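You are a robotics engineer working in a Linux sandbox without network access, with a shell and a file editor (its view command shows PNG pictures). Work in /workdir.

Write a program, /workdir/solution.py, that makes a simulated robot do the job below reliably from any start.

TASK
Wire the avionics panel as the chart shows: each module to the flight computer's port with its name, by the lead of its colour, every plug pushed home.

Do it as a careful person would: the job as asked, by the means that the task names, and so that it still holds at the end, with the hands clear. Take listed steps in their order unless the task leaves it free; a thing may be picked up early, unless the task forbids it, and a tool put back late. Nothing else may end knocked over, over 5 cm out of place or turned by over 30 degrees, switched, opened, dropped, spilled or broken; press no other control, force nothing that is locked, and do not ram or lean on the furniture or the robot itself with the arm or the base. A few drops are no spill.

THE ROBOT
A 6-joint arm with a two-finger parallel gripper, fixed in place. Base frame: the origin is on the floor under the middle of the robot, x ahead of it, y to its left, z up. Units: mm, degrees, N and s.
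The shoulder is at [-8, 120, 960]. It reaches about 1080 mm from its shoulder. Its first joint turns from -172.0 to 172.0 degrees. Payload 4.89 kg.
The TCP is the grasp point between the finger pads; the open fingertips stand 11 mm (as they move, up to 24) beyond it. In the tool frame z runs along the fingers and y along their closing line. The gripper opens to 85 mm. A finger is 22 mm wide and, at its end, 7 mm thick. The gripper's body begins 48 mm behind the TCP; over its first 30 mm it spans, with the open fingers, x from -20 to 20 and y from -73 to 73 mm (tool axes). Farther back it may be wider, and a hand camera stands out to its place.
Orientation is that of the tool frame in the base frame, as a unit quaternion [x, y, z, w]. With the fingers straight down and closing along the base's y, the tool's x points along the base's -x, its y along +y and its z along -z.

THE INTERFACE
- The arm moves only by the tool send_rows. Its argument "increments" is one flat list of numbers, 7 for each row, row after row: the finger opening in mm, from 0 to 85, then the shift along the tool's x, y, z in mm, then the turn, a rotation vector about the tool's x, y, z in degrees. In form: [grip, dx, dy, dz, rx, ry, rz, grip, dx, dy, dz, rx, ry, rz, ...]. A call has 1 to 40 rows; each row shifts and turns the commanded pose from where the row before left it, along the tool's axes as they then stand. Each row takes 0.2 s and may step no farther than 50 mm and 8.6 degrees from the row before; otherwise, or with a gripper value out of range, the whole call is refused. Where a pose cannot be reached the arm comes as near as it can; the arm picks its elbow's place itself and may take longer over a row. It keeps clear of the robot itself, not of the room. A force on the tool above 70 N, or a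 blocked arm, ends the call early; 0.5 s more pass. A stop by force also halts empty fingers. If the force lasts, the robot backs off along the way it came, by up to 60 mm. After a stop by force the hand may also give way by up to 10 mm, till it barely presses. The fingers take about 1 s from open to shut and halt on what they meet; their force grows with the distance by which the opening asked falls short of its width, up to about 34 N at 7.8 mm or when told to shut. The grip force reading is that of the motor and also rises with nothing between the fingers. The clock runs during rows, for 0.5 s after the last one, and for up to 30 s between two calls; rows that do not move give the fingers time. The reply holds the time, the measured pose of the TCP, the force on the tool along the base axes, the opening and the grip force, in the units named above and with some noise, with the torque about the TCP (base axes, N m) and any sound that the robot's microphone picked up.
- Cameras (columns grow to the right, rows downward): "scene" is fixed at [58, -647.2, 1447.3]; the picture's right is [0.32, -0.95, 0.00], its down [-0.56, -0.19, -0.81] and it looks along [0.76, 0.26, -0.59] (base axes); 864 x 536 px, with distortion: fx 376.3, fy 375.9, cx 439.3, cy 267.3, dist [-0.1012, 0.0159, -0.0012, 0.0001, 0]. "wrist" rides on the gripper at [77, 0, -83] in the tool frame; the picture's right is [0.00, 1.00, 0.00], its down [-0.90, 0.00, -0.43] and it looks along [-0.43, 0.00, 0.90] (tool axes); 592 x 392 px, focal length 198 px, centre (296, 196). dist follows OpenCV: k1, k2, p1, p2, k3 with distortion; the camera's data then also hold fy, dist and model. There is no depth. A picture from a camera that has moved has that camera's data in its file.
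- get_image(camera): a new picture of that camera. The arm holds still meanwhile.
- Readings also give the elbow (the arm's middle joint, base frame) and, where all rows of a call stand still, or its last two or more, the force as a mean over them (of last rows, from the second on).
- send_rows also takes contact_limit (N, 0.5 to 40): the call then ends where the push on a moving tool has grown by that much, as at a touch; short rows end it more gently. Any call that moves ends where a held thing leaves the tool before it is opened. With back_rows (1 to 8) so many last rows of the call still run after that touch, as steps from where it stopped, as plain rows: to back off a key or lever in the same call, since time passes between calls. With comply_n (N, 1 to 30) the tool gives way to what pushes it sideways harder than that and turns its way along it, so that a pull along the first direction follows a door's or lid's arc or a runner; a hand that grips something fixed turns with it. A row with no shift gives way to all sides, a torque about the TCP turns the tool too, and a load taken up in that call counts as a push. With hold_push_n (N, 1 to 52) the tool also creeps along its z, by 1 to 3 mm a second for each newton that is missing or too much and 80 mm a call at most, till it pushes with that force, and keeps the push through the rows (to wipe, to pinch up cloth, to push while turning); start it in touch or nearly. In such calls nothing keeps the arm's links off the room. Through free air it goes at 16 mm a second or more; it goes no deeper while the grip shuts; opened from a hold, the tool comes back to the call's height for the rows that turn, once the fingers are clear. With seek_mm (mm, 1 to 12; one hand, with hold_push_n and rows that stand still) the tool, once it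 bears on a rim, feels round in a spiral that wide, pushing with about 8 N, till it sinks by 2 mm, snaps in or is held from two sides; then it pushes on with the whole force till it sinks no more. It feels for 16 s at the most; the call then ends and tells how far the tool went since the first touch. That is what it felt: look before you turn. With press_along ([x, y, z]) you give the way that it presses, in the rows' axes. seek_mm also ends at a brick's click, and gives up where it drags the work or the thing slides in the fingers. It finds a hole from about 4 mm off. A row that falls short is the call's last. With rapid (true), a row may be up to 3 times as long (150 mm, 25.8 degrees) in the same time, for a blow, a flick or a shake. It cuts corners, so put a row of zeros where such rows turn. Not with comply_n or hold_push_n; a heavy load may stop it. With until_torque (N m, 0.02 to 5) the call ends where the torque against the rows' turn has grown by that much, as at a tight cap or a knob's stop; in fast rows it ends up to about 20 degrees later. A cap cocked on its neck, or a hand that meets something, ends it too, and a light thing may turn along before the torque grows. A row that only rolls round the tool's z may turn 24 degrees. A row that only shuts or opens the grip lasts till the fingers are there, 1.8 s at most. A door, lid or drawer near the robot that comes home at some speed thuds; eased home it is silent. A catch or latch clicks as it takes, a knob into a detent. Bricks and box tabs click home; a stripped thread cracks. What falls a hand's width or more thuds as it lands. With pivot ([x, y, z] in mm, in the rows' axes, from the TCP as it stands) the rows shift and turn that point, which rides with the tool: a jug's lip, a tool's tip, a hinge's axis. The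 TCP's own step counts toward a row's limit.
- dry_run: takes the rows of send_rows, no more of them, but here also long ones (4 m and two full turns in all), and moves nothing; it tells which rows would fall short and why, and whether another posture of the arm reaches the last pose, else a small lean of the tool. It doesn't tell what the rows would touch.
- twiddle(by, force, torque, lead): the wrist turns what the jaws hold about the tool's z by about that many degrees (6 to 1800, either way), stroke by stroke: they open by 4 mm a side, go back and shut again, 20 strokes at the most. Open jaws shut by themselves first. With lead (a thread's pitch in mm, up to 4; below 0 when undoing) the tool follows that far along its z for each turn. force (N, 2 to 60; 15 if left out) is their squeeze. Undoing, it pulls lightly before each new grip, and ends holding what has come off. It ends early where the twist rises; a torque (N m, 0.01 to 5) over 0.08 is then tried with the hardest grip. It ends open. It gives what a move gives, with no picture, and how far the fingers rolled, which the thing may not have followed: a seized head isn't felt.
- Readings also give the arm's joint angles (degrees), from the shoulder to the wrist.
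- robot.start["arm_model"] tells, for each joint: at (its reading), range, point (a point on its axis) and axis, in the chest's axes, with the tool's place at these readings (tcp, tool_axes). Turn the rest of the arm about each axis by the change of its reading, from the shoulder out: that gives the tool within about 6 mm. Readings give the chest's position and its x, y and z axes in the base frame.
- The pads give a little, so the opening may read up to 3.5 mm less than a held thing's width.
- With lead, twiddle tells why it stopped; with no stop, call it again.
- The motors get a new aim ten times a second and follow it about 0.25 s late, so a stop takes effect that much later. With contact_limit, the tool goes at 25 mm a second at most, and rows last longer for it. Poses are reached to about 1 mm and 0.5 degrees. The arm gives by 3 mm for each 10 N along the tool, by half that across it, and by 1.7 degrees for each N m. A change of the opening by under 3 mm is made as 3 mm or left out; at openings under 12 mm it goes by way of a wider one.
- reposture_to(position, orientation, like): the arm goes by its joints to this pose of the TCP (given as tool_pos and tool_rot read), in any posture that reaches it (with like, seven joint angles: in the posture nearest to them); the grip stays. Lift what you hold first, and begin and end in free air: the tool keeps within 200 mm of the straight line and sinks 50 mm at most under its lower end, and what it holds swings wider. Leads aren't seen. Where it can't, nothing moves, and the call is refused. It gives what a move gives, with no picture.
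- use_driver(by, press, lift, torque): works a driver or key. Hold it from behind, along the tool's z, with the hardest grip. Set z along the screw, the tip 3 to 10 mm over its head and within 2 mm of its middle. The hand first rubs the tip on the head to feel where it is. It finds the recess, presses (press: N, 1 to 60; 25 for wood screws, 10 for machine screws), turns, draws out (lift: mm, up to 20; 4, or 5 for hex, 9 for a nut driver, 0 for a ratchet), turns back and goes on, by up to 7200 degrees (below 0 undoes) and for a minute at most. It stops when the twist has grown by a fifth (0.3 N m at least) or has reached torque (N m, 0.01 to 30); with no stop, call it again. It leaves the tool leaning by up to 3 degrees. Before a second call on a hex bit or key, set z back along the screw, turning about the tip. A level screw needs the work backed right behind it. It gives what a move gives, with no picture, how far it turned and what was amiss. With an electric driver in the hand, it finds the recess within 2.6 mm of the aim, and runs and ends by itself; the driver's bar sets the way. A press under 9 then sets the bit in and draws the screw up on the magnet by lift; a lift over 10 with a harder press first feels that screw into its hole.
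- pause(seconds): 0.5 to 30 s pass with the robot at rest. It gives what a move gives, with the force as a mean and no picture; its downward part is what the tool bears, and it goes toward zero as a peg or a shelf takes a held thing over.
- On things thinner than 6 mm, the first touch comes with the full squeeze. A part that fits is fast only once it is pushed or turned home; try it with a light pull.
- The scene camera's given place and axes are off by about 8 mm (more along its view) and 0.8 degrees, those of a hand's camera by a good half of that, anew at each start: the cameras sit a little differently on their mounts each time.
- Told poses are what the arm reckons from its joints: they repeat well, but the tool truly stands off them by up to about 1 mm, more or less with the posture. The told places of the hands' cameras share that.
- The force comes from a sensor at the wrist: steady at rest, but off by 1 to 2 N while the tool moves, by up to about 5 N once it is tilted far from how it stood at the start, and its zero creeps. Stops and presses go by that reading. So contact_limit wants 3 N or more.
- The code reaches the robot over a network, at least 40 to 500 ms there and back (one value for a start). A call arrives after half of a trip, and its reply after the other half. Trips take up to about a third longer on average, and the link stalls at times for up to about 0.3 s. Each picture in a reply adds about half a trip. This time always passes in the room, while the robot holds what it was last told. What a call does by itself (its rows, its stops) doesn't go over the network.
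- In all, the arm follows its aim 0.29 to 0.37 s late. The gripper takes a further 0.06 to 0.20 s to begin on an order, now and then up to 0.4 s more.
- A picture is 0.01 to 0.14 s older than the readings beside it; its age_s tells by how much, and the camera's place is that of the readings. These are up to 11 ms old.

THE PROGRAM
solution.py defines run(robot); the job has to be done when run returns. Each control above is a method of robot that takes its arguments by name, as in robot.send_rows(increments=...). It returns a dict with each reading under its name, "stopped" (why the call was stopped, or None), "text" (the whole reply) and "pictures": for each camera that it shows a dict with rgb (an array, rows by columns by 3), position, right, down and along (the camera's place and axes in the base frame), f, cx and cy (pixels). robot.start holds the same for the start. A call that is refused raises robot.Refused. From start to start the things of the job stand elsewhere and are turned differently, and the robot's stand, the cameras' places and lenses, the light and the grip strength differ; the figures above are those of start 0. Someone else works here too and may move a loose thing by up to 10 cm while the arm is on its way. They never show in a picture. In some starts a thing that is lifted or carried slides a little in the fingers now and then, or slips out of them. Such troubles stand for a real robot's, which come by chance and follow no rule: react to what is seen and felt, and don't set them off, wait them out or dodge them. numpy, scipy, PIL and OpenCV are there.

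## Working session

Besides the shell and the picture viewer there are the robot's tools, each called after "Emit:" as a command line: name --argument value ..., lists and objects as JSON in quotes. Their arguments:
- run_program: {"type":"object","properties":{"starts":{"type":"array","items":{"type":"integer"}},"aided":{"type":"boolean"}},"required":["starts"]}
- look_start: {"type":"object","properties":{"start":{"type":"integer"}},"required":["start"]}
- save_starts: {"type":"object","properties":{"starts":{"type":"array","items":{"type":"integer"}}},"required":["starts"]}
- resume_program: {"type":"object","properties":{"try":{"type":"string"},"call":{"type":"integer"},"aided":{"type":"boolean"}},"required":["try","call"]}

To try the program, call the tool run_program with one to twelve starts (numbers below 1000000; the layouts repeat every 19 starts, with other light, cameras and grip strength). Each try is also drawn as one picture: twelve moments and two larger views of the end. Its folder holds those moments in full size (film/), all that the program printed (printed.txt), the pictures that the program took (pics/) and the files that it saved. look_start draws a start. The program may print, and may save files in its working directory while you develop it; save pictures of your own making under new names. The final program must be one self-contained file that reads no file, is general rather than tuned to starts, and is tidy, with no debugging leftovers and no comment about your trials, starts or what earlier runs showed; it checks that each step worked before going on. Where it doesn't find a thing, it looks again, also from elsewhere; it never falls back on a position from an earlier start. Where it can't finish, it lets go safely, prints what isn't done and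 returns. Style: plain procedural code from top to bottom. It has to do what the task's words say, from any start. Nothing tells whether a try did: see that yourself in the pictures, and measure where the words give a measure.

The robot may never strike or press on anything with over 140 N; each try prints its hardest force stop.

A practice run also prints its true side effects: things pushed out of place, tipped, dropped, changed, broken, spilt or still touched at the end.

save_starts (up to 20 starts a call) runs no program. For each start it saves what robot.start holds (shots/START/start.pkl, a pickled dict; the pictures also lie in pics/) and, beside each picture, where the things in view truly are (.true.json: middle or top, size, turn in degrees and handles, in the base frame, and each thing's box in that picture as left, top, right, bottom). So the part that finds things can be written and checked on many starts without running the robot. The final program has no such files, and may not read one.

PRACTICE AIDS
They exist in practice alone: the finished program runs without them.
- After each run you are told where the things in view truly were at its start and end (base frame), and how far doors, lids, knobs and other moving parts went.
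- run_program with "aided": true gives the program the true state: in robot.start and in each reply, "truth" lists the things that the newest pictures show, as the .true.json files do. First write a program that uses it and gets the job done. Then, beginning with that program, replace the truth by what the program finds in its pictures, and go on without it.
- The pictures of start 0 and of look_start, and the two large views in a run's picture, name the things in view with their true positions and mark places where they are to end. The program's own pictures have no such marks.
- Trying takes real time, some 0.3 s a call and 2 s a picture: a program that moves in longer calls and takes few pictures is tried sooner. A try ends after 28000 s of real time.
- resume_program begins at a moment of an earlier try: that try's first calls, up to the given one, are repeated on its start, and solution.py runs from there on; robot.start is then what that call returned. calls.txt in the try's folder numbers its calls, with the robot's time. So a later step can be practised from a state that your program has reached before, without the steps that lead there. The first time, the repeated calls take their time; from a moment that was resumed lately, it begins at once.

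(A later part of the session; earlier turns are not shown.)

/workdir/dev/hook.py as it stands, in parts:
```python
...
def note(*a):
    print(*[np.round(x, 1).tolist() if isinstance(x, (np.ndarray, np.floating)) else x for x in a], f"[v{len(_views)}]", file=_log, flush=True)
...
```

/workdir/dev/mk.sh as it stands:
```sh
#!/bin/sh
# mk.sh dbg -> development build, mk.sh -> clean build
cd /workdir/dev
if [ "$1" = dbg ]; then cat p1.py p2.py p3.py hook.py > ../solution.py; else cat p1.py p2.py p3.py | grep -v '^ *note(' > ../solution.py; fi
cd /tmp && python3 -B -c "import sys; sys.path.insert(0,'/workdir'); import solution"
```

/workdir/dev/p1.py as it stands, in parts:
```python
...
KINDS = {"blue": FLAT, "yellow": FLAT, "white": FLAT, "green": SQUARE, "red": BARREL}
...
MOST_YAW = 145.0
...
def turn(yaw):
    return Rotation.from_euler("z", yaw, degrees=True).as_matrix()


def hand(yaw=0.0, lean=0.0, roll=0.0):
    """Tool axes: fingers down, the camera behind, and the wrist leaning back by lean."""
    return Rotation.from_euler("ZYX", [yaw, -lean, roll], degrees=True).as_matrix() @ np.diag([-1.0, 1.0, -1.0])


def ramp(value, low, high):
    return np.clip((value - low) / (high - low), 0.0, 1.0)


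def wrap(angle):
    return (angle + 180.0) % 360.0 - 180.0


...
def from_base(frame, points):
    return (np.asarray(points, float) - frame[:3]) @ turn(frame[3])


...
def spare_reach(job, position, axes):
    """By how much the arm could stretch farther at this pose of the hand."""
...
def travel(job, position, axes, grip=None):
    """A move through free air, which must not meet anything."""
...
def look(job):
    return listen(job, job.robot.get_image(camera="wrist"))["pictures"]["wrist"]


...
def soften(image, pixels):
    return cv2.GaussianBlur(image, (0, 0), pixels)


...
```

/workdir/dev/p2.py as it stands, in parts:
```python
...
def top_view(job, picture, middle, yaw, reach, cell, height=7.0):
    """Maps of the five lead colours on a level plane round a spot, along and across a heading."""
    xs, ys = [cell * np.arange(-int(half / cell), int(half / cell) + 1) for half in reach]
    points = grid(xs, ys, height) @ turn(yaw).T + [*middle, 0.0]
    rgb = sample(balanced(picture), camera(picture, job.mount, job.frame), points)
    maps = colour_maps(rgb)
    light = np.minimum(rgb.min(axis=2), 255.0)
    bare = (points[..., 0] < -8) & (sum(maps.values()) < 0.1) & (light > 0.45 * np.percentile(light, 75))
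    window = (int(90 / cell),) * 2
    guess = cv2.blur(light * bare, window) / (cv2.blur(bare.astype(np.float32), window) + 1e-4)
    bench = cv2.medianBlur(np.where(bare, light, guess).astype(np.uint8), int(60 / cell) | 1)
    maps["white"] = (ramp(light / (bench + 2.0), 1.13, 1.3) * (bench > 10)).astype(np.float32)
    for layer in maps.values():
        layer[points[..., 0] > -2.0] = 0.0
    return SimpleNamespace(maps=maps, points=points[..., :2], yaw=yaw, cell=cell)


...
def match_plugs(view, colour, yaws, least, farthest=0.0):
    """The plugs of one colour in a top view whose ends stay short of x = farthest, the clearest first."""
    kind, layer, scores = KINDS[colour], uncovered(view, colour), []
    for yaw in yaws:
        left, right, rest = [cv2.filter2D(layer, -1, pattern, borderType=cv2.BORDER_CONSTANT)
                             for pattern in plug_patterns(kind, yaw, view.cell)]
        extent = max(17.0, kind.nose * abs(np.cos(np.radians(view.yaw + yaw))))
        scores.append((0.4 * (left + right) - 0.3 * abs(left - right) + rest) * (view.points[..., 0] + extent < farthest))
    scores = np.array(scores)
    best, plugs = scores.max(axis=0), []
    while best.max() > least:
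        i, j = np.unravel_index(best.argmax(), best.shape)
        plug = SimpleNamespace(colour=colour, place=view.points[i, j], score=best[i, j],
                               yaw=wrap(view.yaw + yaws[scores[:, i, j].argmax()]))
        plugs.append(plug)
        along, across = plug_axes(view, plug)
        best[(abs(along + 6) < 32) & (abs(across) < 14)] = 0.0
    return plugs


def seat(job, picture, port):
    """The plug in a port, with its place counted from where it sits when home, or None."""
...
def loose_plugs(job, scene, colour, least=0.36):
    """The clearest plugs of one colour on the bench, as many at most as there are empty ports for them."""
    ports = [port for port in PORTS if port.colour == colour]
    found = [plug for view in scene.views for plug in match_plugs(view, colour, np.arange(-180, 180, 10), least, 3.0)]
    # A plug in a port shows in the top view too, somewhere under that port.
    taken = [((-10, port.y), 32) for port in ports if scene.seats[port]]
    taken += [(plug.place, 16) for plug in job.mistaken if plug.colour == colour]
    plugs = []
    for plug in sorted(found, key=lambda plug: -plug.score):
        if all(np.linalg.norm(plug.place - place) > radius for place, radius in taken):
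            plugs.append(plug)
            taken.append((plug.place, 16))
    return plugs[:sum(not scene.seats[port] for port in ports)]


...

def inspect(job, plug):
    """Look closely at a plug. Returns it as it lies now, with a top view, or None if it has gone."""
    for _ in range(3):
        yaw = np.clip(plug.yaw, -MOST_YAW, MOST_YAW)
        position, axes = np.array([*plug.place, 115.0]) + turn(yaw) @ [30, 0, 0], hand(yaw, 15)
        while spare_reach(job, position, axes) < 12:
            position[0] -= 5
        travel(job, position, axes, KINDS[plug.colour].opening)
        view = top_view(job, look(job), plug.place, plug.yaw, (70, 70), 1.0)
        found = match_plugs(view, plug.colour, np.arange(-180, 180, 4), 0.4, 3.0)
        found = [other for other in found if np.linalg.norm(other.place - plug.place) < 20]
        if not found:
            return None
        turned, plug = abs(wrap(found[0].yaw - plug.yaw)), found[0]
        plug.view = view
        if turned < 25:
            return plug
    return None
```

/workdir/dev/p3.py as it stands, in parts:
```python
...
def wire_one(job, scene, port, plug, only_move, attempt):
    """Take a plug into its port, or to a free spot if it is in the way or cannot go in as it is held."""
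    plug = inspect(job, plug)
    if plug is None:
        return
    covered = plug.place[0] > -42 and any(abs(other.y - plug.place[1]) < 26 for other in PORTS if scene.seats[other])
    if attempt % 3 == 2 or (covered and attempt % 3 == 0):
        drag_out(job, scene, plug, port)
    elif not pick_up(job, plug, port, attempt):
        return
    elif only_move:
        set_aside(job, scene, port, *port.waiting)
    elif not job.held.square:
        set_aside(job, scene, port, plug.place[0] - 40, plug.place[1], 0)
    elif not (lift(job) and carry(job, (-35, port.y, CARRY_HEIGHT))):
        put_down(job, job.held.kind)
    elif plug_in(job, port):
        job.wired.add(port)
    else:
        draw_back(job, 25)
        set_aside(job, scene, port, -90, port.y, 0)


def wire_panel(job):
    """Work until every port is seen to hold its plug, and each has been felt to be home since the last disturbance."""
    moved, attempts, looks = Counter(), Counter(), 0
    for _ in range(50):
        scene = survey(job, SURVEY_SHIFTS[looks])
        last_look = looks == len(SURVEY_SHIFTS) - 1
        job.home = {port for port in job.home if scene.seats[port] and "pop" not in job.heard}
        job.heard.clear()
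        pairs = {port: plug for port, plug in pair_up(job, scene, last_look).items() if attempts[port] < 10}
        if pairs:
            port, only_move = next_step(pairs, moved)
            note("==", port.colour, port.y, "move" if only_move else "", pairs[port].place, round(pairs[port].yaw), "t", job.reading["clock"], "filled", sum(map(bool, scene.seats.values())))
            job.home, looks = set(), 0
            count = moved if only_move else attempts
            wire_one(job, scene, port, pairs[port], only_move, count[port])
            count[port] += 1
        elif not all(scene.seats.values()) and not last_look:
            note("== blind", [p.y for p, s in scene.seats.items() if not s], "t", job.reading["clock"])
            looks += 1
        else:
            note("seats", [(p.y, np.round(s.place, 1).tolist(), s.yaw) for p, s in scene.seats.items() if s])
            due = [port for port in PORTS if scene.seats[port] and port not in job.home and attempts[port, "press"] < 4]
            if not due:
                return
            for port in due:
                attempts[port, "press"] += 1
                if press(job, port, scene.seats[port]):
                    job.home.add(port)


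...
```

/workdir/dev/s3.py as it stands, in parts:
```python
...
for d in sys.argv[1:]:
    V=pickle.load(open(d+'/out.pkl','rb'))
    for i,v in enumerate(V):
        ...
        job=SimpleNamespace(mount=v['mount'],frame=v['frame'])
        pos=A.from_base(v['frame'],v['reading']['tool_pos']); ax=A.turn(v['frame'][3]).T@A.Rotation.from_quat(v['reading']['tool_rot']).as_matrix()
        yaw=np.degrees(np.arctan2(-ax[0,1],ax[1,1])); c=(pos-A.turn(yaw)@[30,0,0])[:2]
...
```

View /tmp/m1.png

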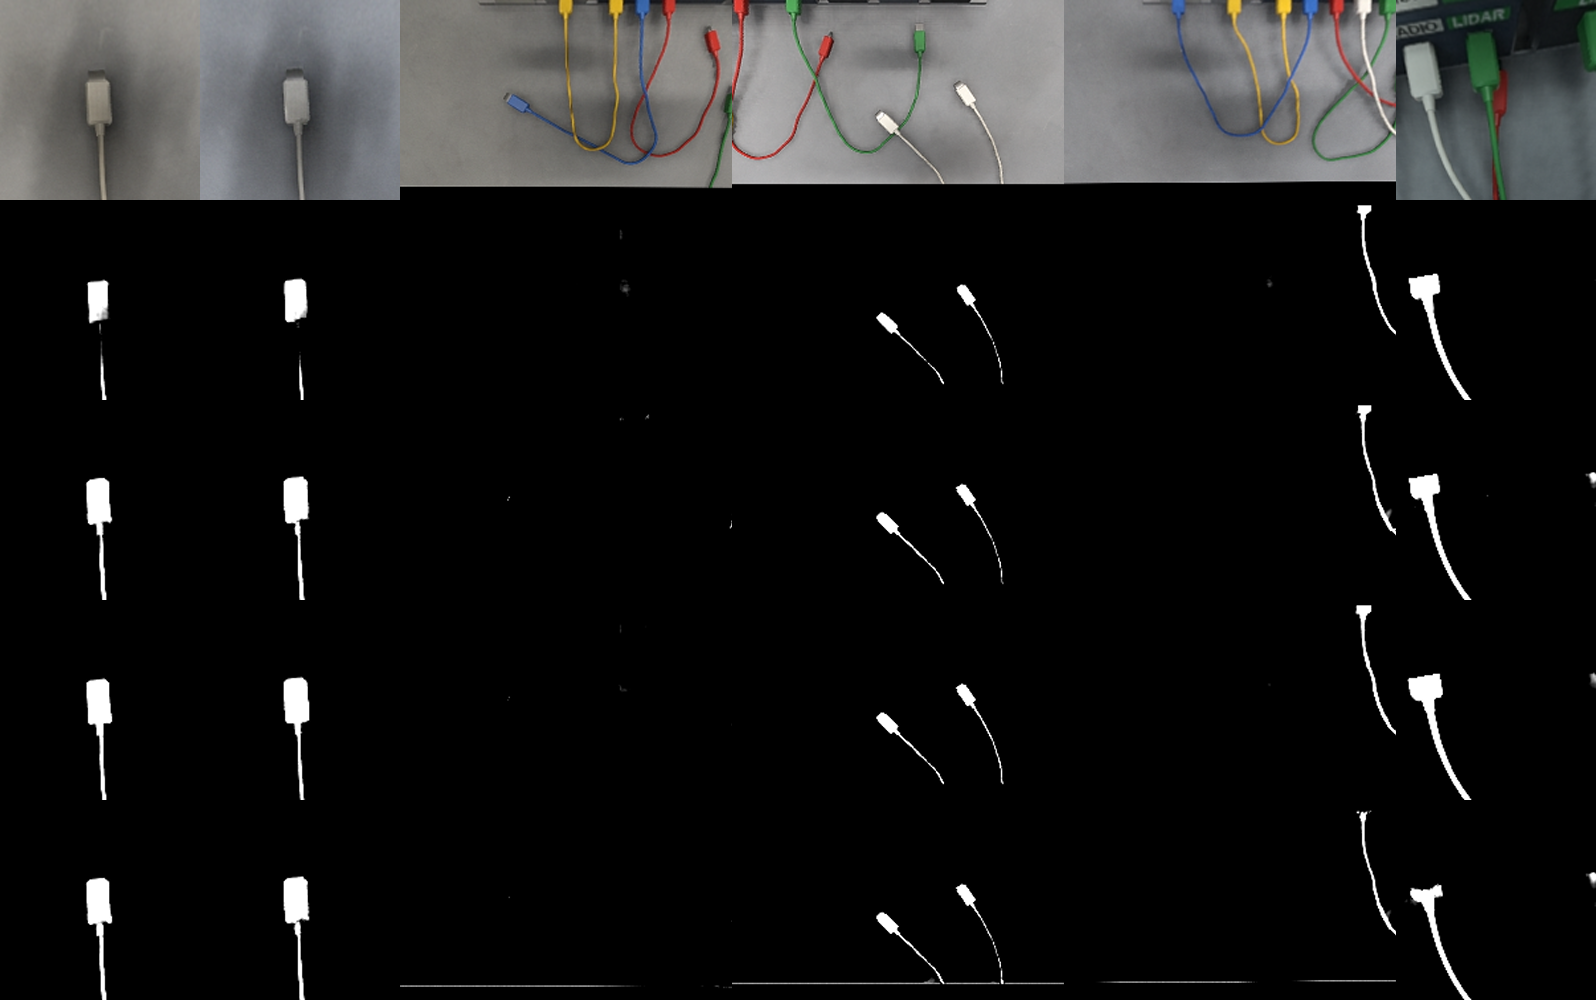

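```bash
cd /workdir/dev && python3 - <<'P'
s=open('p2.py').read()
old='''    bench = cv2.medianBlur(np.where(bare, light, guess).astype(np.uint8), int(60 / cell) | 1)
    maps["white"] = (ramp(light / (bench + 2.0), 1.13, 1.3) * (bench > 10)).astype(np.float32)
'''
new='''    # White is what is lighter than the bench round it and narrower than the disc.
    disc = cv2.getStructuringElement(cv2.MORPH_ELLIPSE, (int(28 / cell) | 1,) * 2)
    bench = cv2.medianBlur(np.where(bare, light, guess).astype(np.uint8), int(6 / cell) | 1)
    bench = cv2.morphologyEx(bench, cv2.MORPH_OPEN, disc)
    maps["white"] = (ramp(light / (bench + 2.0), 1.17, 1.35) * (bench > 10)).astype(np.float32)
'''
assert old in s
open('p2.py','w').write(s.replace(old,new))
P
cat > s6.py <<'P'
import pickle,sys,numpy as np,cv2
from types import SimpleNamespace
def load(d):
    g={}; exec(open(d+'/p1.py').read()+open(d+'/p2.py').read().replace("return plugs[:sum(not scene.seats[port] for port in ports)]","return plugs"),g); return SimpleNamespace(**g)
A,B=load('bak4'),load('.')
for d in sys.argv[1:]:
    V=pickle.load(open(d+'/out.pkl','rb'))
    S=[i for i,v in enumerate(V) if v['who']=='survey']; lo=[];hi=[];sl=[];sh=[]
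    for a,b in zip(S[::2],S[1::2]):
        job=SimpleNamespace(mount=V[a]['mount'],frame=V[a]['frame'],mistaken=[])
        scene=SimpleNamespace(views=[],seats={})
        for i in (a,b):
            v=V[i]; pos=A.from_base(v['frame'],v['reading']['tool_pos']); y=140 if pos[1]>0 else -215
            scene.views.append(B.top_view(job,v['picture'],(pos[0]-50,y),0.,(150,250),2.))
            for port in B.PORTS:
                if y==min((140,-215),key=lambda m:abs(m-port.y)):
                    s=scene.seats[port]=B.seat(job,v['picture'],port); t=A.seat(job,v['picture'],port)
                    if bool(s)!=bool(t): print('  seat differs',i,port.name,s,t)
                    if s: sl.append((round(float(s.score),2),i,port.colour,port.y))
        for c in ['white']:
            n=sum(not scene.seats[p] for p in B.PORTS if p.colour==c)
            if not n: continue
            P=B.loose_plugs(job,scene,c,0.2)
            f=lambda p:(round(float(p.score),2),a,c,np.round(p.place).tolist(),float(p.yaw))
            lo+=[f(p) for p in P[:n]]+[(0,a,c)]*(n-len(P[:n])); hi+=[f(p) for p in P[n:n+1]]
    print(d[8:],'low',sorted(lo)[:1],'high',sorted(hi)[::-1][:1],'seat low',sorted(sl)[:2],flush=True)
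P
(python3 s6.py ../runs/025_start* ../runs/012_start{20,24,31} > /tmp/a.txt &  python3 s6.py ../runs/020_* ../runs/013_start{59,61} ../runs/011* > /tmp/b.txt; wait); cat /tmp/a.txt /tmp/b.txt;  (python3 s3.py ../runs/025_start* ../runs/012_start{20,24,31} > /tmp/a.txt &  python3 s3.py ../runs/020_* ../runs/013_start{59,61} ../runs/011* > /tmp/b.txt; wait); cat /tmp/a.txt /tmp/b.txt | grep -v None
```

```text
025_start76 low [(0.63, 15, 'white', [-187.0, -289.0], 10.0)] high [(0.31, 9, 'white', [-130.0, -115.0], -20.0)] seat low [(0.74, 31, 'blue', 36), (0.75, 28, 'blue', 36)]
025_start77 low [(0.73, 21, 'white', [-71.0, -267.0], 0.0)] high [(0.25, 39, 'white', [-173.0, -106.0], -150.0)] seat low [(0.65, 70, 'green', -72), (0.66, 71, 'red', 0)]
025_start78 low [(0.75, 18, 'white', [-50.0, -369.0], 20.0)] high [(0.27, 39, 'white', [-105.0, -82.0], -150.0)] seat low [(0.73, 45, 'green', -72), (0.74, 27, 'blue', 36)]
025_start79 low [(0.66, 15, 'white', [-161.0, -255.0], 0.0)] high [(0.33, 33, 'white', [-145.0, -64.0], -180.0)] seat low [(0.72, 24, 'blue', 36), (0.72, 28, 'blue', 36)]
025_start80 low [(0.61, 30, 'white', [-180.0, -197.0], 50.0)] high [(0.47, 15, 'white', [-195.0, 17.0], 20.0)] seat low [(0.75, 39, 'green', -72), (0.75, 44, 'green', -72)]
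025_start82 low [(0.63, 15, 'white', [-188.0, -235.0], 30.0)] high [(0.4, 33, 'white', [-209.0, -102.0], -50.0)] seat low [(0.75, 36, 'green', -72), (0.75, 39, 'green', -72)]
025_start83 low [(0.64, 18, 'white', [-186.0, -229.0], 0.0)] high [(0.51, 33, 'white', [-197.0, -65.0], -160.0)] seat low [(0.74, 21, 'blue', 36), (0.75, 33, 'blue', 36)]
012_start20 low [(0.74, 35, 'white', [-73.0, -325.0], 0.0)] high [(0.48, 32, 'white', [-180.0, 17.0], -180.0)] seat low [(0.75, 39, 'green', -72), (0.75, 41, 'green', -72)]
012_start24 low [(0.63, 26, 'white', [-137.0, -173.0], -20.0)] high [(0.36, 35, 'white', [-181.0, -13.0], 160.0)] seat low [(0.74, 42, 'blue', 36), (0.76, 38, 'green', -72)]
012_start31 low [(0.72, 35, 'white', [-71.0, -333.0], 10.0)] high [(0.34, 41, 'white', [-166.0, -89.0], -150.0)] seat low [(0.73, 48, 'blue', 36), (0.74, 41, 'blue', 36)]
020_start65 low [(0.75, 30, 'white', [-78.0, -327.0], 30.0)] high [(0.28, 36, 'white', [-97.0, -76.0], -150.0)] seat low [(0.72, 36, 'green', -72), (0.72, 44, 'green', -72)]
020_start66 low [(0.74, 24, 'white', [-152.0, -253.0], 0.0)] high [(0.26, 27, 'white', [-185.0, 33.0], 150.0)] seat low [(0.72, 42, 'green', -72), (0.73, 28, 'blue', 36)]
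020_start70 low [(0.72, 30, 'white', [-151.0, -313.0], 20.0)] high [(0.27, 39, 'white', [-215.0, -90.0], -150.0)] seat low [(0.65, 70, 'green', -72), (0.7, 73, 'red', 0)]
020_start71 low [(0.67, 30, 'white', [-118.0, -257.0], -10.0)] high [(0.3, 33, 'white', [-132.0, -70.0], -170.0)] seat low [(0.75, 37, 'red', 0), (0.75, 42, 'red', 0)]
020_start74 low [(0.7, 12, 'white', [-146.0, -283.0], 10.0)] high [(0.33, 30, 'white', [-206.0, 7.0], -100.0)] seat low [(0.75, 31, 'blue', 36), (0.75, 37, 'green', -72)]
020_start75 low [(0.72, 18, 'white', [-44.0, -347.0], 30.0)] high [(0.23, 36, 'white', [-110.0, -80.0], -150.0)] seat low [(0.75, 36, 'blue', 36), (0.75, 40, 'blue', 36)]
013_start59 low [(0.74, 21, 'white', [-50.0, -369.0], 10.0)] high [(0.24, 39, 'white', [-47.0, -17.0], -180.0)] seat low [(0.74, 34, 'blue', 36), (0.74, 39, 'blue', 36)]
013_start61 low [(0.66, 30, 'white', [-180.0, -193.0], 50.0)] high [(0.38, 15, 'white', [-199.0, 17.0], -170.0)] seat low [(0.74, 37, 'green', -72), (0.74, 39, 'green', -72)]
011_start38 low [(0.62, 26, 'white', [-204.0, -235.0], 20.0)] high [(0.4, 38, 'white', [-147.0, -52.0], 170.0)] seat low [(0.75, 29, 'blue', 36), (0.75, 38, 'blue', 36)]
011_start49 low [(0.74, 20, 'white', [-103.0, -367.0], -30.0)] high [(0.26, 38, 'white', [-111.0, -76.0], -160.0)] seat low [(0.73, 45, 'green', -72), (0.74, 39, 'green', -72)]
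[ 0.04428504 -0.00253263 -0.10810811] [0.20725159 0.26869372 0.84204119]
020_start70 47 red red [ 1. -1.] -10 -18 0.55 0.6
[ 0.09018933 -0.07765968 -0.33057851] [0.3717207  0.38102394 1.50694497]
```

```bash
cd /workdir/dev && python3 s5.py 025_start83:33 025_start83:34 012_start20:32 012_start20:33 025_start80:15 025_start80:16
```

```text
025_start83:33 0 [([-16.0, -52.0], 132, 0.36)]
025_start83:33 1 [([-16.0, -54.0], 136, 0.43), ([-226.0, -60.0], -160, 0.3)]
025_start83:33 3 [([-16.0, -52.0], 132, 0.4), ([-226.0, -60.0], -160, 0.28)]
025_start83:33 4 [([-24.0, -56.0], -4, 0.32), ([-222.0, -58.0], -164, 0.29)]
025_start83:34 0 [([-177.0, -281.0], -76, 0.72), ([-17.0, -19.0], -140, 0.34)]
025_start83:34 1 [([-177.0, -279.0], -76, 0.73), ([-19.0, -19.0], -148, 0.41), ([-193.0, -65.0], 32, 0.29)]
025_start83:34 3 [([-177.0, -281.0], -76, 0.72), ([-15.0, -19.0], -132, 0.41)]
025_start83:34 4 [([-177.0, -279.0], -76, 0.73), ([-25.0, -19.0], 0, 0.41)]
012_start20:32 0 []
012_start20:32 1 []
012_start20:32 3 []
012_start20:32 4 [([-271.0, 52.0], -84, 0.29)]
012_start20:33 0 [([-70.0, -269.0], 0, 0.7), ([-72.0, -325.0], -4, 0.69)]
012_start20:33 1 [([-70.0, -269.0], 0, 0.87), ([-72.0, -325.0], 0, 0.75)]
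012_start20:33 3 [([-72.0, -325.0], 0, 0.85), ([-70.0, -269.0], 0, 0.84)]
012_start20:33 4 [([-70.0, -269.0], 0, 0.85), ([-72.0, -325.0], 0, 0.73)]
025_start80:15 0 []
025_start80:15 1 []
025_start80:15 3 []
025_start80:15 4 []
025_start80:16 0 [([-137.0, -317.0], 32, 0.71), ([-195.0, -267.0], 40, 0.66)]
025_start80:16 1 [([-137.0, -317.0], 32, 0.71), ([-195.0, -267.0], 40, 0.7), ([-193.0, 17.0], 16, 0.45)]
025_start80:16 3 [([-137.0, -317.0], 32, 0.72), ([-195.0, -267.0], 40, 0.7)]
025_start80:16 4 [([-137.0, -317.0], 32, 0.72), ([-195.0, -267.0], 40, 0.69)]
```

View /tmp/m1.png

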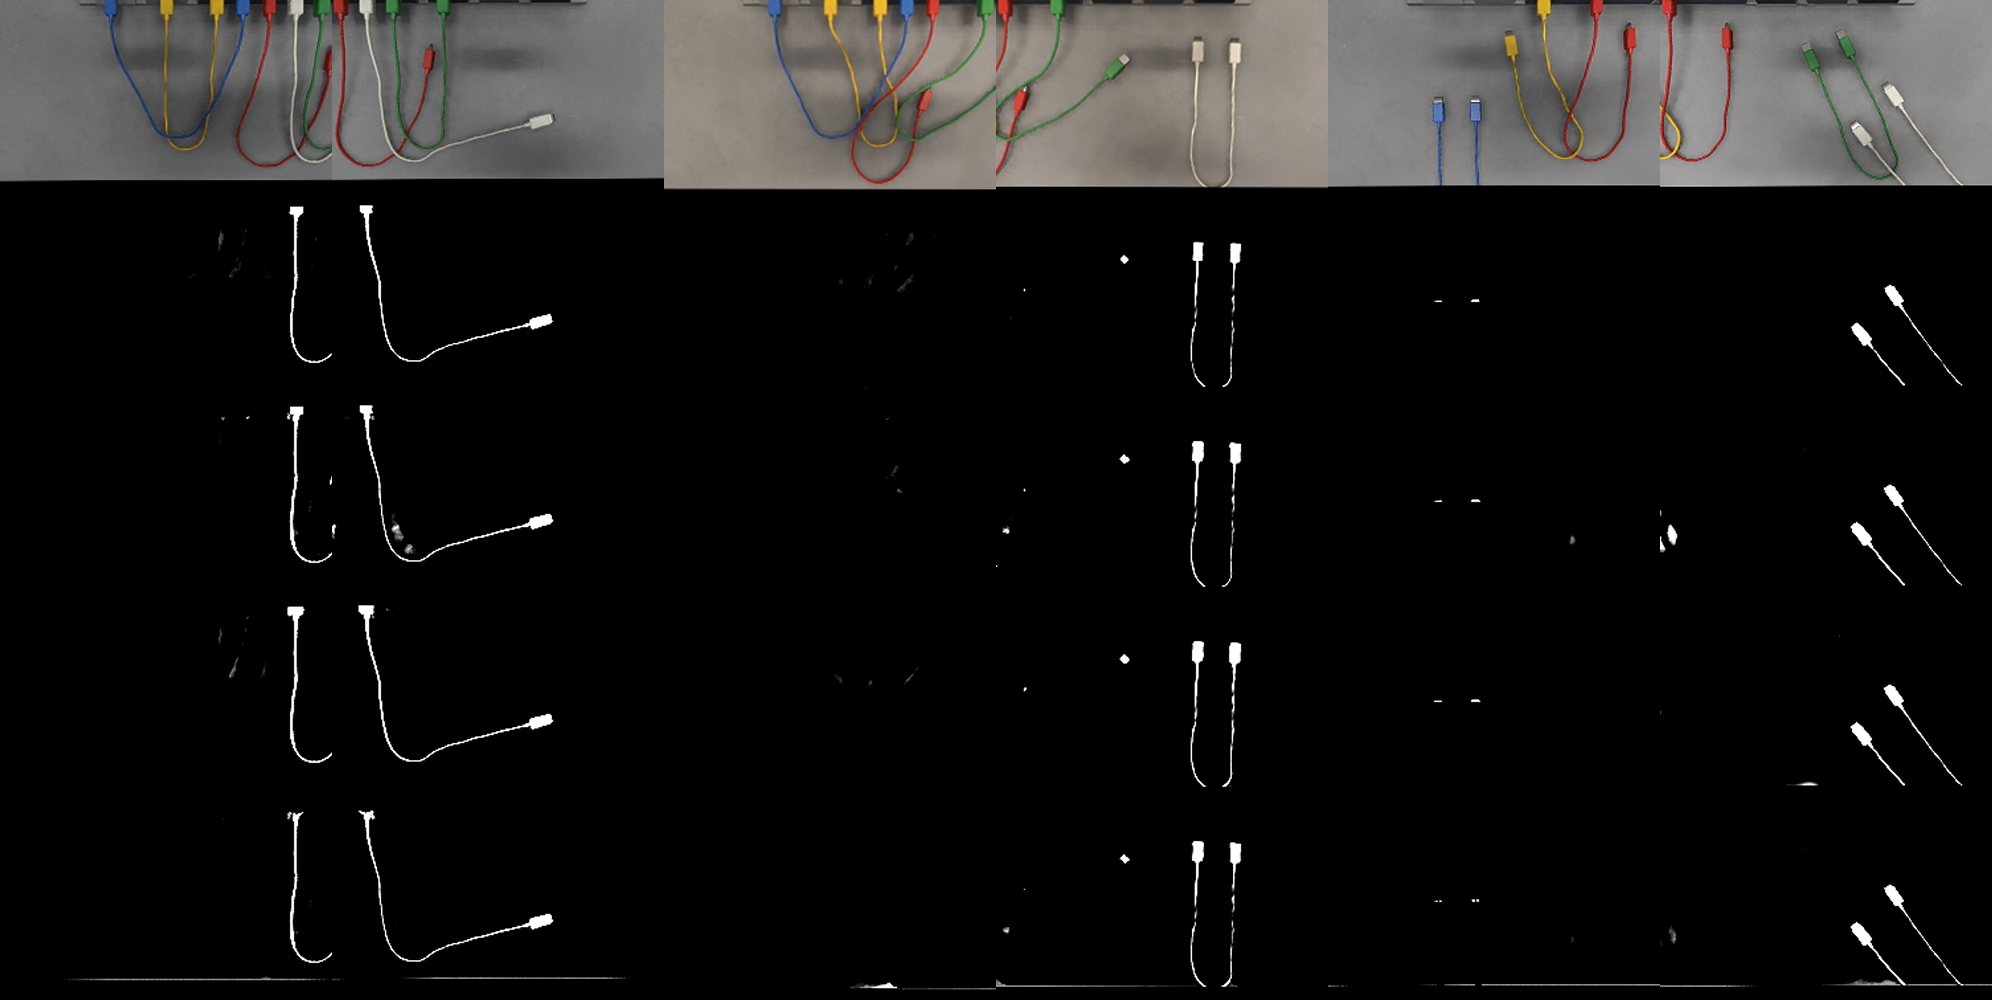

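```bash
cd /workdir/dev && python3 - <<'P'
s=open('p2.py').read()
old='''    bare = (points[..., 0] < -8) & (sum(maps.values()) < 0.1) & (light > 0.45 * np.percentile(light, 75))
'''
new='''    coloured = soften(sum(maps.values()), 2.5 / cell) > 0.04
    bare = (points[..., 0] < -8) & ~coloured & (light > 0.35 * np.percentile(light, 75))
'''
assert old in s
open('p2.py','w').write(s.replace(old,new))
P
(python3 s6.py ../runs/025_start* ../runs/012_start{20,24,31} > /tmp/a.txt &  python3 s6.py ../runs/020_* ../runs/013_start{59,61} ../runs/011* > /tmp/b.txt; wait); cat /tmp/a.txt /tmp/b.txt | sed 's/seat low.*//';  (python3 s3.py ../runs/025_start* ../runs/012_start{20,24,31} > /tmp/a.txt &  python3 s3.py ../runs/020_* ../runs/013_start{59,61} ../runs/011* > /tmp/b.txt; wait); cat /tmp/a.txt /tmp/b.txt | grep -v None
```

```text
025_start76 low [(0.63, 15, 'white', [-187.0, -289.0], 10.0)] high [(0.29, 21, 'white', [-140.0, -171.0], -10.0)] 
025_start77 low [(0.73, 21, 'white', [-71.0, -267.0], 0.0)] high [(0.26, 39, 'white', [-173.0, -106.0], -150.0)] 
025_start78 low [(0.75, 18, 'white', [-50.0, -369.0], 20.0)] high [(0.23, 39, 'white', [-109.0, -84.0], -150.0)] 
025_start79 low [(0.63, 15, 'white', [-161.0, -255.0], 0.0)] high [(0.27, 33, 'white', [-145.0, -64.0], -180.0)] 
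025_start80 low [(0.61, 30, 'white', [-180.0, -197.0], 50.0)] high [(0.22, 36, 'white', [-213.0, -96.0], -150.0)] 
025_start82 low [(0.64, 15, 'white', [-188.0, -235.0], 30.0)] high [(0.27, 33, 'white', [-229.0, -78.0], -140.0)] 
025_start83 low [(0.64, 18, 'white', [-186.0, -229.0], 0.0)] high [(0.27, 33, 'white', [-226.0, -60.0], -160.0)] 
012_start20 low [(0.74, 35, 'white', [-73.0, -325.0], 0.0)] high [(0.22, 38, 'white', [-51.0, -19.0], -180.0)] 
012_start24 low [(0.64, 26, 'white', [-137.0, -173.0], -20.0)] high [(0.23, 26, 'white', [-175.0, -163.0], 170.0)] 
012_start31 low [(0.72, 35, 'white', [-71.0, -333.0], 10.0)] high [(0.31, 35, 'white', [-101.0, -249.0], 100.0)] 
020_start65 low [(0.75, 30, 'white', [-78.0, -327.0], 30.0)] high [(0.25, 36, 'white', [-97.0, -76.0], -150.0)] 
020_start66 low [(0.74, 24, 'white', [-152.0, -253.0], 0.0)] high [(0.22, 36, 'white', [-44.0, -15.0], 170.0)] 
020_start70 low [(0.72, 30, 'white', [-151.0, -313.0], 20.0)] high [(0.24, 39, 'white', [-215.0, -90.0], -150.0)] 
020_start71 low [(0.67, 30, 'white', [-118.0, -257.0], -10.0)] high [(0.22, 33, 'white', [-130.0, -70.0], -170.0)] 
020_start74 low [(0.7, 12, 'white', [-146.0, -283.0], 10.0)] high [(0.26, 27, 'white', [-122.0, -113.0], -180.0)] 
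020_start75 low [(0.72, 18, 'white', [-44.0, -347.0], 30.0)] high [(0.23, 36, 'white', [-48.0, -19.0], -180.0)] 
013_start59 low [(0.74, 21, 'white', [-50.0, -369.0], 10.0)] high [(0.24, 39, 'white', [-47.0, -17.0], -180.0)] 
013_start61 low [(0.67, 12, 'white', [-195.0, -267.0], 40.0)] high [(0.25, 36, 'white', [-214.0, -96.0], -150.0)] 
011_start38 low [(0.62, 26, 'white', [-204.0, -235.0], 20.0)] high [(0.3, 8, 'white', [-141.0, -171.0], -10.0)] 
011_start49 low [(0.74, 20, 'white', [-103.0, -367.0], -30.0)] high [(0.22, 38, 'white', [-48.0, -17.0], -180.0)] 
[ 0.04428504 -0.00253263 -0.10810811] [0.20725159 0.26869372 0.84204119]
020_start70 47 red red [ 1. -1.] -10 -18 0.55 0.6
[ 0.0820053  -0.07650949 -0.33057851] [0.36260328 0.38104657 1.50694497]
```

```bash
cd /workdir/dev && python3 - <<'P'
s=open('p2.py').read()
old=s[s.index('def inspect('):]
new='''def inspect(job, plug):
    """Look closely at a plug. Returns it as it lies now, with a top view, or None if it isn't there."""
    for aside in (0, 8, -30, 30):
        yaw = np.clip(plug.yaw, -MOST_YAW, MOST_YAW)
        position, axes = np.array([*plug.place, 115.0]) + turn(yaw) @ [30, aside, 0], hand(yaw, 15)
        while spare_reach(job, position, axes) < 12:
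            position[0] -= 5
        travel(job, position, axes, KINDS[plug.colour].opening)
        view = top_view(job, look(job), plug.place, plug.yaw, (70, 70), 1.0)
        found = match_plugs(view, plug.colour, np.arange(-180, 180, 4), 0.42, 3.0)
        found = [other for other in found if np.linalg.norm(other.place - plug.place) < 20]
        if found:
            turned, plug = abs(wrap(found[0].yaw - plug.yaw)), found[0]
            plug.view = view
            if turned < 25:
                return plug
    return None
'''
open('p2.py','w').write(s.replace(old,new))
s=open('p3.py').read()
s=s.replace('''    plug = inspect(job, plug)
    if plug is None:
        return
    covered''','''    covered''')
old='''            job.home, looks = set(), 0
            count = moved if only_move else attempts
            wire_one(job, scene, port, pairs[port], only_move, count[port])
            count[port] += 1
'''
new='''            plug = inspect(job, pairs[port])
            if plug is None:
                note("not there")
                job.mistaken.append(pairs[port])
                continue
            job.home, job.mistaken, looks = set(), [], 0
            count = moved if only_move else attempts
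            wire_one(job, scene, port, plug, only_move, count[port])
            count[port] += 1
'''
assert old in s
s=s.replace(old,new)
s=s.replace('''            looks += 1
''','''            job.mistaken, looks = [], looks + 1
''').replace("for _ in range(50):","for _ in range(60):")
open('p3.py','w').write(s)
P
sh mk.sh dbg
```

```text
(no output)
```

Emit:
run_program --starts '[96,86,87,88,89,91,92,81]'

```text
start 96: the program ran to its end; ended at 776 s after 408 calls; force stops 0; side effects: none; picture: runs/026_start96/film.png
truly, at the start (base frame, mm): blue lead middle [576.0, 302.0, 743.0]; blue plug middle [701.0, 277.0, 745.0], turned -114.0 degrees; blue plug middle [678.0, 226.0, 745.0], turned -114.0 degrees; yellow lead middle [622.0, 168.0, 742.0]; yellow plug middle [743.0, 220.0, 745.0], turned -91.0 degrees; yellow plug middle [742.0, 164.0, 745.0], turned -91.0 degrees; green lead middle [546.0, -34.0, 743.0]; green plug middle [676.0, -28.0, 746.0], turned -100.0 degrees; green plug middle [666.0, -83.0, 746.0], turned -100.0 degrees; white lead middle [587.0, -254.0, 743.0]; white plug middle [713.0, -230.0, 745.0], turned -92.0 degrees; white plug middle [711.0, -286.0, 745.0], turned -92.0 degrees; red lead middle [628.0, -37.0, 747.0]; red plug middle [753.0, 11.0, 746.0], turned -89.0 degrees; red plug middle [754.0, -75.0, 746.0], turned -89.0 degrees
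truly, at the end (base frame, mm): blue lead middle [652.0, 163.0, 758.0]; blue plug middle [769.0, 254.0, 774.0], turned -90.0 degrees; blue plug middle [769.0, 74.0, 774.0], turned -90.0 degrees; yellow lead middle [651.0, 118.0, 757.0]; yellow plug middle [769.0, 178.0, 774.0], turned -90.0 degrees; yellow plug middle [769.0, 110.0, 774.0], turned -90.0 degrees; green lead middle [647.0, -66.0, 755.0]; green plug middle [772.0, -34.0, 774.0], turned -90.0 degrees; green plug middle [772.0, -102.0, 774.0], turned -90.0 degrees; white lead middle [652.0, -89.0, 759.0]; white plug middle [770.0, 2.0, 774.0], turned -90.0 degrees; white plug middle [770.0, -178.0, 774.0], turned -90.0 degrees; red lead middle [665.0, -109.0, 763.0]; red plug middle [770.0, 38.0, 774.0], turned -90.0 degrees; red plug middle [770.0, -254.0, 774.0], turned -90.0 degrees; wiring chart middle [994.0, -67.0, 873.0], turned -97.0 degrees
All five leads are wired and all ten plugs are home.
real 839 cpu 97

start 86: the program ran to its end; ended at 864 s after 376 calls; force stops 0; side effects: none; picture: runs/026_start86/film.png
truly, at the start (base frame, mm): blue lead middle [780.0, 406.0, 743.0]; blue plug middle [904.0, 376.0, 745.0], turned -116.0 degrees; blue plug middle [879.0, 326.0, 745.0], turned -116.0 degrees; yellow lead middle [710.0, 180.0, 744.0]; yellow plug middle [838.0, 208.0, 745.0], turned -85.0 degrees; yellow plug middle [830.0, 159.0, 745.0], turned -86.0 degrees; green lead middle [710.0, -137.0, 744.0]; green plug middle [813.0, -56.0, 746.0], turned -64.0 degrees; green plug middle [835.0, -107.0, 746.0], turned -63.0 degrees; white lead middle [666.0, -157.0, 744.0]; white plug middle [800.0, -176.0, 745.0], turned -106.0 degrees; white plug middle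 [766.0, -227.0, 745.0], turned -109.0 degrees; red lead middle [769.0, 100.0, 743.0]; red plug middle [904.0, 110.0, 746.0], turned -103.0 degrees; red plug middle [883.0, 26.0, 746.0], turned -105.0 degrees
truly, at the end (base frame, mm): blue lead middle [802.0, 213.0, 760.0]; blue plug middle [919.0, 305.0, 774.0], turned -90.0 degrees; blue plug middle [920.0, 124.0, 774.0], turned -90.0 degrees; yellow lead middle [796.0, 192.0, 757.0]; yellow plug middle [919.0, 229.0, 774.0], turned -90.0 degrees; yellow plug middle [919.0, 161.0, 774.0], turned -90.0 degrees; green lead middle [797.0, -24.0, 756.0]; green plug middle [922.0, 17.0, 774.0], turned -90.0 degrees; green plug middle [922.0, -52.0, 774.0], turned -90.0 degrees; white lead middle [803.0, -38.0, 759.0]; white plug middle [919.0, 53.0, 774.0], turned -90.0 degrees; white plug middle [920.0, -128.0, 774.0], turned -90.0 degrees; red lead middle [815.0, -57.0, 760.0]; red plug middle [920.0, 88.0, 774.0], turned -90.0 degrees; red plug middle [920.0, -204.0, 774.0], turned -90.0 degrees; wiring chart middle [1136.0, 133.0, 873.0], turned -95.0 degrees
All five leads are wired and all ten plugs are home.
real 887 cpu 80

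start 87: the program ran to its end; ended at 846 s after 378 calls; force stops 0; side effects: none; picture: runs/026_start87/film.png
truly, at the start (base frame, mm): blue lead middle [664.0, 370.0, 743.0]; blue plug middle [790.0, 386.0, 745.0], turned -94.0 degrees; blue plug middle [786.0, 331.0, 745.0], turned -97.0 degrees; yellow lead middle [716.0, 298.0, 744.0]; yellow plug middle [844.0, 313.0, 745.0], turned -96.0 degrees; yellow plug middle [837.0, 256.0, 745.0], turned -94.0 degrees; green lead middle [710.0, 31.0, 743.0]; green plug middle [837.0, 62.0, 746.0], turned -89.0 degrees; green plug middle [838.0, 6.0, 746.0], turned -89.0 degrees; white lead middle [730.0, -99.0, 743.0]; white plug middle [854.0, -130.0, 745.0], turned -117.0 degrees; white plug middle [829.0, -180.0, 745.0], turned -117.0 degrees; red lead middle [776.0, 207.0, 743.0]; red plug middle [910.0, 192.0, 746.0], turned -117.0 degrees; red plug middle [874.0, 114.0, 746.0], turned -114.0 degrees
truly, at the end (base frame, mm): blue lead middle [803.0, 313.0, 757.0]; blue plug middle [919.0, 405.0, 774.0], turned -90.0 degrees; blue plug middle [919.0, 224.0, 774.0], turned -90.0 degrees; yellow lead middle [796.0, 297.0, 758.0]; yellow plug middle [919.0, 329.0, 774.0], turned -90.0 degrees; yellow plug middle [919.0, 261.0, 774.0], turned -90.0 degrees; green lead middle [801.0, 93.0, 753.0]; green plug middle [921.0, 116.0, 774.0], turned -90.0 degrees; green plug middle [922.0, 48.0, 774.0], turned -90.0 degrees; white lead middle [802.0, 62.0, 758.0]; white plug middle [919.0, 153.0, 774.0], turned -90.0 degrees; white plug middle [920.0, -28.0, 774.0], turned -90.0 degrees; red lead middle [816.0, 46.0, 757.0]; red plug middle [920.0, 188.0, 774.0], turned -90.0 degrees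; red plug middle [920.0, -104.0, 774.0], turned -90.0 degrees; wiring chart middle [1158.0, 165.0, 873.0], turned -96.0 degrees
All five leads are wired and all ten plugs are home.
real 858 cpu 80

start 88: the program ran to its end; ended at 787 s after 375 calls; force stops 0; side effects: none; picture: runs/026_start88/film.png
truly, at the start (base frame, mm): blue lead middle [747.0, 296.0, 743.0]; blue plug middle [875.0, 300.0, 745.0], turned -101.0 degrees; blue plug middle [864.0, 245.0, 745.0], turned -101.0 degrees; yellow lead middle [749.0, 74.0, 743.0]; yellow plug middle [844.0, 156.0, 745.0], turned -58.0 degrees; yellow plug middle [874.0, 108.0, 745.0], turned -58.0 degrees; green lead middle [713.0, -85.0, 745.0]; green plug middle [859.0, -86.0, 746.0], turned -95.0 degrees; green plug middle [809.0, -138.0, 746.0], turned -91.0 degrees; white lead middle [735.0, -251.0, 743.0]; white plug middle [847.0, -189.0, 745.0], turned -74.0 degrees; white plug middle [863.0, -242.0, 745.0], turned -74.0 degrees; red lead middle [708.0, -39.0, 743.0]; red plug middle [797.0, 61.0, 746.0], turned -58.0 degrees; red plug middle [840.0, -10.0, 746.0], turned -67.0 degrees
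truly, at the end (base frame, mm): blue lead middle [803.0, 212.0, 757.0]; blue plug middle [919.0, 305.0, 774.0], turned -90.0 degrees; blue plug middle [920.0, 124.0, 774.0], turned -90.0 degrees; yellow lead middle [797.0, 204.0, 758.0]; yellow plug middle [919.0, 229.0, 774.0], turned -90.0 degrees; yellow plug middle [919.0, 161.0, 774.0], turned -90.0 degrees; green lead middle [797.0, -24.0, 756.0]; green plug middle [922.0, 16.0, 774.0], turned -90.0 degrees; green plug middle [922.0, -52.0, 774.0], turned -90.0 degrees; white lead middle [802.0, -39.0, 759.0]; white plug middle [919.0, 52.0, 774.0], turned -90.0 degrees; white plug middle [920.0, -128.0, 774.0], turned -90.0 degrees; red lead middle [815.0, -57.0, 760.0]; red plug middle [920.0, 88.0, 774.0], turned -90.0 degrees; red plug middle [920.0, -204.0, 774.0], turned -90.0 degrees; wiring chart middle [1132.0, 77.0, 873.0], turned -90.0 degrees
All five leads are wired and all ten plugs are home.
real 795 cpu 79

start 89: the program ran to its end; ended at 1167 s after 566 calls; force stops 0; side effects: none; picture: runs/026_start89/film.png
truly, at the start (base frame, mm): blue lead middle [684.0, 450.0, 743.0]; blue plug middle [805.0, 410.0, 745.0], turned -121.0 degrees; blue plug middle [776.0, 362.0, 745.0], turned -121.0 degrees; yellow lead middle [667.0, 243.0, 743.0]; yellow plug middle [785.0, 291.0, 745.0], turned -80.0 degrees; yellow plug middle [795.0, 236.0, 745.0], turned -80.0 degrees; green lead middle [673.0, -35.0, 744.0]; green plug middle [786.0, 21.0, 746.0], turned -78.0 degrees; green plug middle [805.0, -29.0, 746.0], turned -77.0 degrees; white lead middle [605.0, -187.0, 743.0]; white plug middle [715.0, -120.0, 745.0], turned -71.0 degrees; white plug middle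 [733.0, -173.0, 745.0], turned -71.0 degrees; red lead middle [665.0, 50.0, 744.0]; red plug middle [766.0, 150.0, 746.0], turned -62.0 degrees; red plug middle [789.0, 72.0, 746.0], turned -59.0 degrees
truly, at the end (base frame, mm): blue lead middle [752.0, 263.0, 760.0]; blue plug middle [869.0, 355.0, 774.0], turned -90.0 degrees; blue plug middle [869.0, 175.0, 774.0], turned -90.0 degrees; yellow lead middle [746.0, 242.0, 757.0]; yellow plug middle [869.0, 279.0, 774.0], turned -90.0 degrees; yellow plug middle [869.0, 211.0, 774.0], turned -90.0 degrees; green lead middle [749.0, 34.0, 753.0]; green plug middle [872.0, 66.0, 774.0], turned -90.0 degrees; green plug middle [872.0, -2.0, 774.0], turned -90.0 degrees; white lead middle [749.0, -3.0, 753.0]; white plug middle [858.0, 110.0, 745.0], turned -49.0 degrees; white plug middle [870.0, -78.0, 774.0], turned -90.0 degrees; red lead middle [739.0, 105.0, 750.0]; red plug middle [870.0, 138.0, 774.0], turned -90.0 degrees; red plug middle [861.0, 83.0, 746.0], turned -77.0 degrees
Not done: the white lead is not known to be home in the computer's RADIO port.
Not done: the red lead is not known to be home in the POWER module.
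real 1103 cpu 170

start 91: the program ran to its end; ended at 815 s after 387 calls; force stops 0; side effects: none; picture: runs/026_start91/film.png
truly, at the start (base frame, mm): blue lead middle [696.0, 344.0, 743.0]; blue plug middle [823.0, 329.0, 745.0], turned -110.0 degrees; blue plug middle [804.0, 276.0, 745.0], turned -110.0 degrees; yellow lead middle [706.0, 174.0, 743.0]; yellow plug middle [827.0, 215.0, 745.0], turned -84.0 degrees; yellow plug middle [833.0, 159.0, 745.0], turned -84.0 degrees; green lead middle [687.0, -124.0, 743.0]; green plug middle [814.0, -94.0, 746.0], turned -89.0 degrees; green plug middle [814.0, -150.0, 746.0], turned -89.0 degrees; white lead middle [684.0, -270.0, 743.0]; white plug middle [798.0, -213.0, 745.0], turned -76.0 degrees; white plug middle [812.0, -267.0, 745.0], turned -76.0 degrees; red lead middle [669.0, 29.0, 743.0]; red plug middle [794.0, 80.0, 746.0], turned -86.0 degrees; red plug middle [800.0, -6.0, 746.0], turned -86.0 degrees
truly, at the end (base frame, mm): blue lead middle [752.0, 214.0, 760.0]; blue plug middle [869.0, 304.0, 774.0], turned -90.0 degrees; blue plug middle [870.0, 124.0, 774.0], turned -90.0 degrees; yellow lead middle [746.0, 190.0, 756.0]; yellow plug middle [869.0, 228.0, 774.0], turned -90.0 degrees; yellow plug middle [870.0, 160.0, 774.0], turned -90.0 degrees; green lead middle [747.0, -23.0, 756.0]; green plug middle [872.0, 16.0, 774.0], turned -90.0 degrees; green plug middle [872.0, -52.0, 774.0], turned -90.0 degrees; white lead middle [752.0, -39.0, 759.0]; white plug middle [870.0, 52.0, 774.0], turned -90.0 degrees; white plug middle [870.0, -128.0, 774.0], turned -90.0 degrees; red lead middle [765.0, -57.0, 760.0]; red plug middle [870.0, 88.0,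 774.0], turned -90.0 degrees; red plug middle [870.0, -204.0, 774.0], turned -90.0 degrees; wiring chart middle [1098.0, 91.0, 873.0], turned -98.0 degrees
All five leads are wired and all ten plugs are home.
real 811 cpu 80

start 92: the program ran to its end; ended at 863 s after 421 calls; force stops 0; side effects: none; picture: runs/026_start92/film.png
truly, at the start (base frame, mm): blue lead middle [670.0, 443.0, 743.0]; blue plug middle [793.0, 409.0, 745.0], turned -118.0 degrees; blue plug middle [767.0, 359.0, 745.0], turned -118.0 degrees; yellow lead middle [600.0, 264.0, 743.0]; yellow plug middle [726.0, 285.0, 745.0], turned -93.0 degrees; yellow plug middle [723.0, 229.0, 745.0], turned -93.0 degrees; green lead middle [578.0, -33.0, 743.0]; green plug middle [704.0, -4.0, 746.0], turned -88.0 degrees; green plug middle [704.0, -58.0, 746.0], turned -84.0 degrees; white lead middle [680.0, -103.0, 743.0]; white plug middle [807.0, -121.0, 745.0], turned -111.0 degrees; white plug middle [787.0, -173.0, 745.0], turned -112.0 degrees; red lead middle [648.0, 149.0, 743.0]; red plug middle [783.0, 153.0, 746.0], turned -107.0 degrees; red plug middle [759.0, 71.0, 746.0], turned -107.0 degrees
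truly, at the end (base frame, mm): blue lead middle [702.0, 263.0, 760.0]; blue plug middle [819.0, 354.0, 774.0], turned -90.0 degrees; blue plug middle [820.0, 174.0, 774.0], turned -90.0 degrees; yellow lead middle [696.0, 241.0, 757.0]; yellow plug middle [820.0, 278.0, 774.0], turned -90.0 degrees; yellow plug middle [820.0, 210.0, 774.0], turned -90.0 degrees; green lead middle [713.0, 32.0, 760.0]; green plug middle [822.0, 66.0, 774.0], turned -90.0 degrees; green plug middle [822.0, -2.0, 774.0], turned -90.0 degrees; white lead middle [708.0, -2.0, 761.0]; white plug middle [820.0, 102.0, 774.0], turned -90.0 degrees; white plug middle [820.0, -78.0, 774.0], turned -90.0 degrees; red lead middle [729.0, 11.0, 761.0]; red plug middle [820.0, 138.0, 774.0], turned -90.0 degrees; red plug middle [820.0, -154.0, 774.0], turned -90.0 degrees; wiring chart middle [1038.0, 171.0, 873.0], turned -92.0 degrees
All five leads are wired and all ten plugs are home.
real 902 cpu 98

start 81: the program ran to its end; ended at 806 s after 376 calls; force stops 0; side effects: none; picture: runs/026_start81/film.png
truly, at the start (base frame, mm): blue lead middle [479.0, 399.0, 742.0]; blue plug middle [606.0, 390.0, 745.0], turned -107.0 degrees; blue plug middle [590.0, 336.0, 745.0], turned -107.0 degrees; yellow lead middle [606.0, 291.0, 743.0]; yellow plug middle [735.0, 288.0, 745.0], turned -107.0 degrees; yellow plug middle [719.0, 235.0, 745.0], turned -107.0 degrees; green lead middle [611.0, 30.0, 745.0]; green plug middle [743.0, 9.0, 746.0], turned -109.0 degrees; green plug middle [718.0, -32.0, 746.0], turned -104.0 degrees; white lead middle [518.0, 11.0, 743.0]; white plug middle [646.0, 13.0, 745.0], turned -105.0 degrees; white plug middle [634.0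, -43.0, 745.0], turned -102.0 degrees; red lead middle [565.0, 114.0, 745.0]; red plug middle [680.0, 185.0, 746.0], turned -75.0 degrees; red plug middle [700.0, 99.0, 746.0], turned -78.0 degrees
truly, at the end (base frame, mm): blue lead middle [652.0, 313.0, 760.0]; blue plug middle [769.0, 404.0, 774.0], turned -90.0 degrees; blue plug middle [770.0, 224.0, 774.0], turned -90.0 degrees; yellow lead middle [646.0, 296.0, 757.0]; yellow plug middle [770.0, 328.0, 774.0], turned -90.0 degrees; yellow plug middle [770.0, 260.0, 774.0], turned -90.0 degrees; green lead middle [647.0, 83.0, 755.0]; green plug middle [772.0, 116.0, 774.0], turned -90.0 degrees; green plug middle [772.0, 48.0, 774.0], turned -90.0 degrees; white lead middle [652.0, 61.0, 759.0]; white plug middle [770.0, 152.0, 774.0], turned -90.0 degrees; white plug middle [770.0, -28.0, 774.0], turned -90.0 degrees; red lead middle [665.0, 43.0, 760.0]; red plug middle [770.0, 188.0, 774.0], turned -90.0 degrees; red plug middle [770.0, -104.0, 774.0], turned -90.0 degrees; wiring chart middle [999.0, 53.0, 873.0], turned -93.0 degrees
All five leads are wired and all ten plugs are home.
real 816 cpu 79
```

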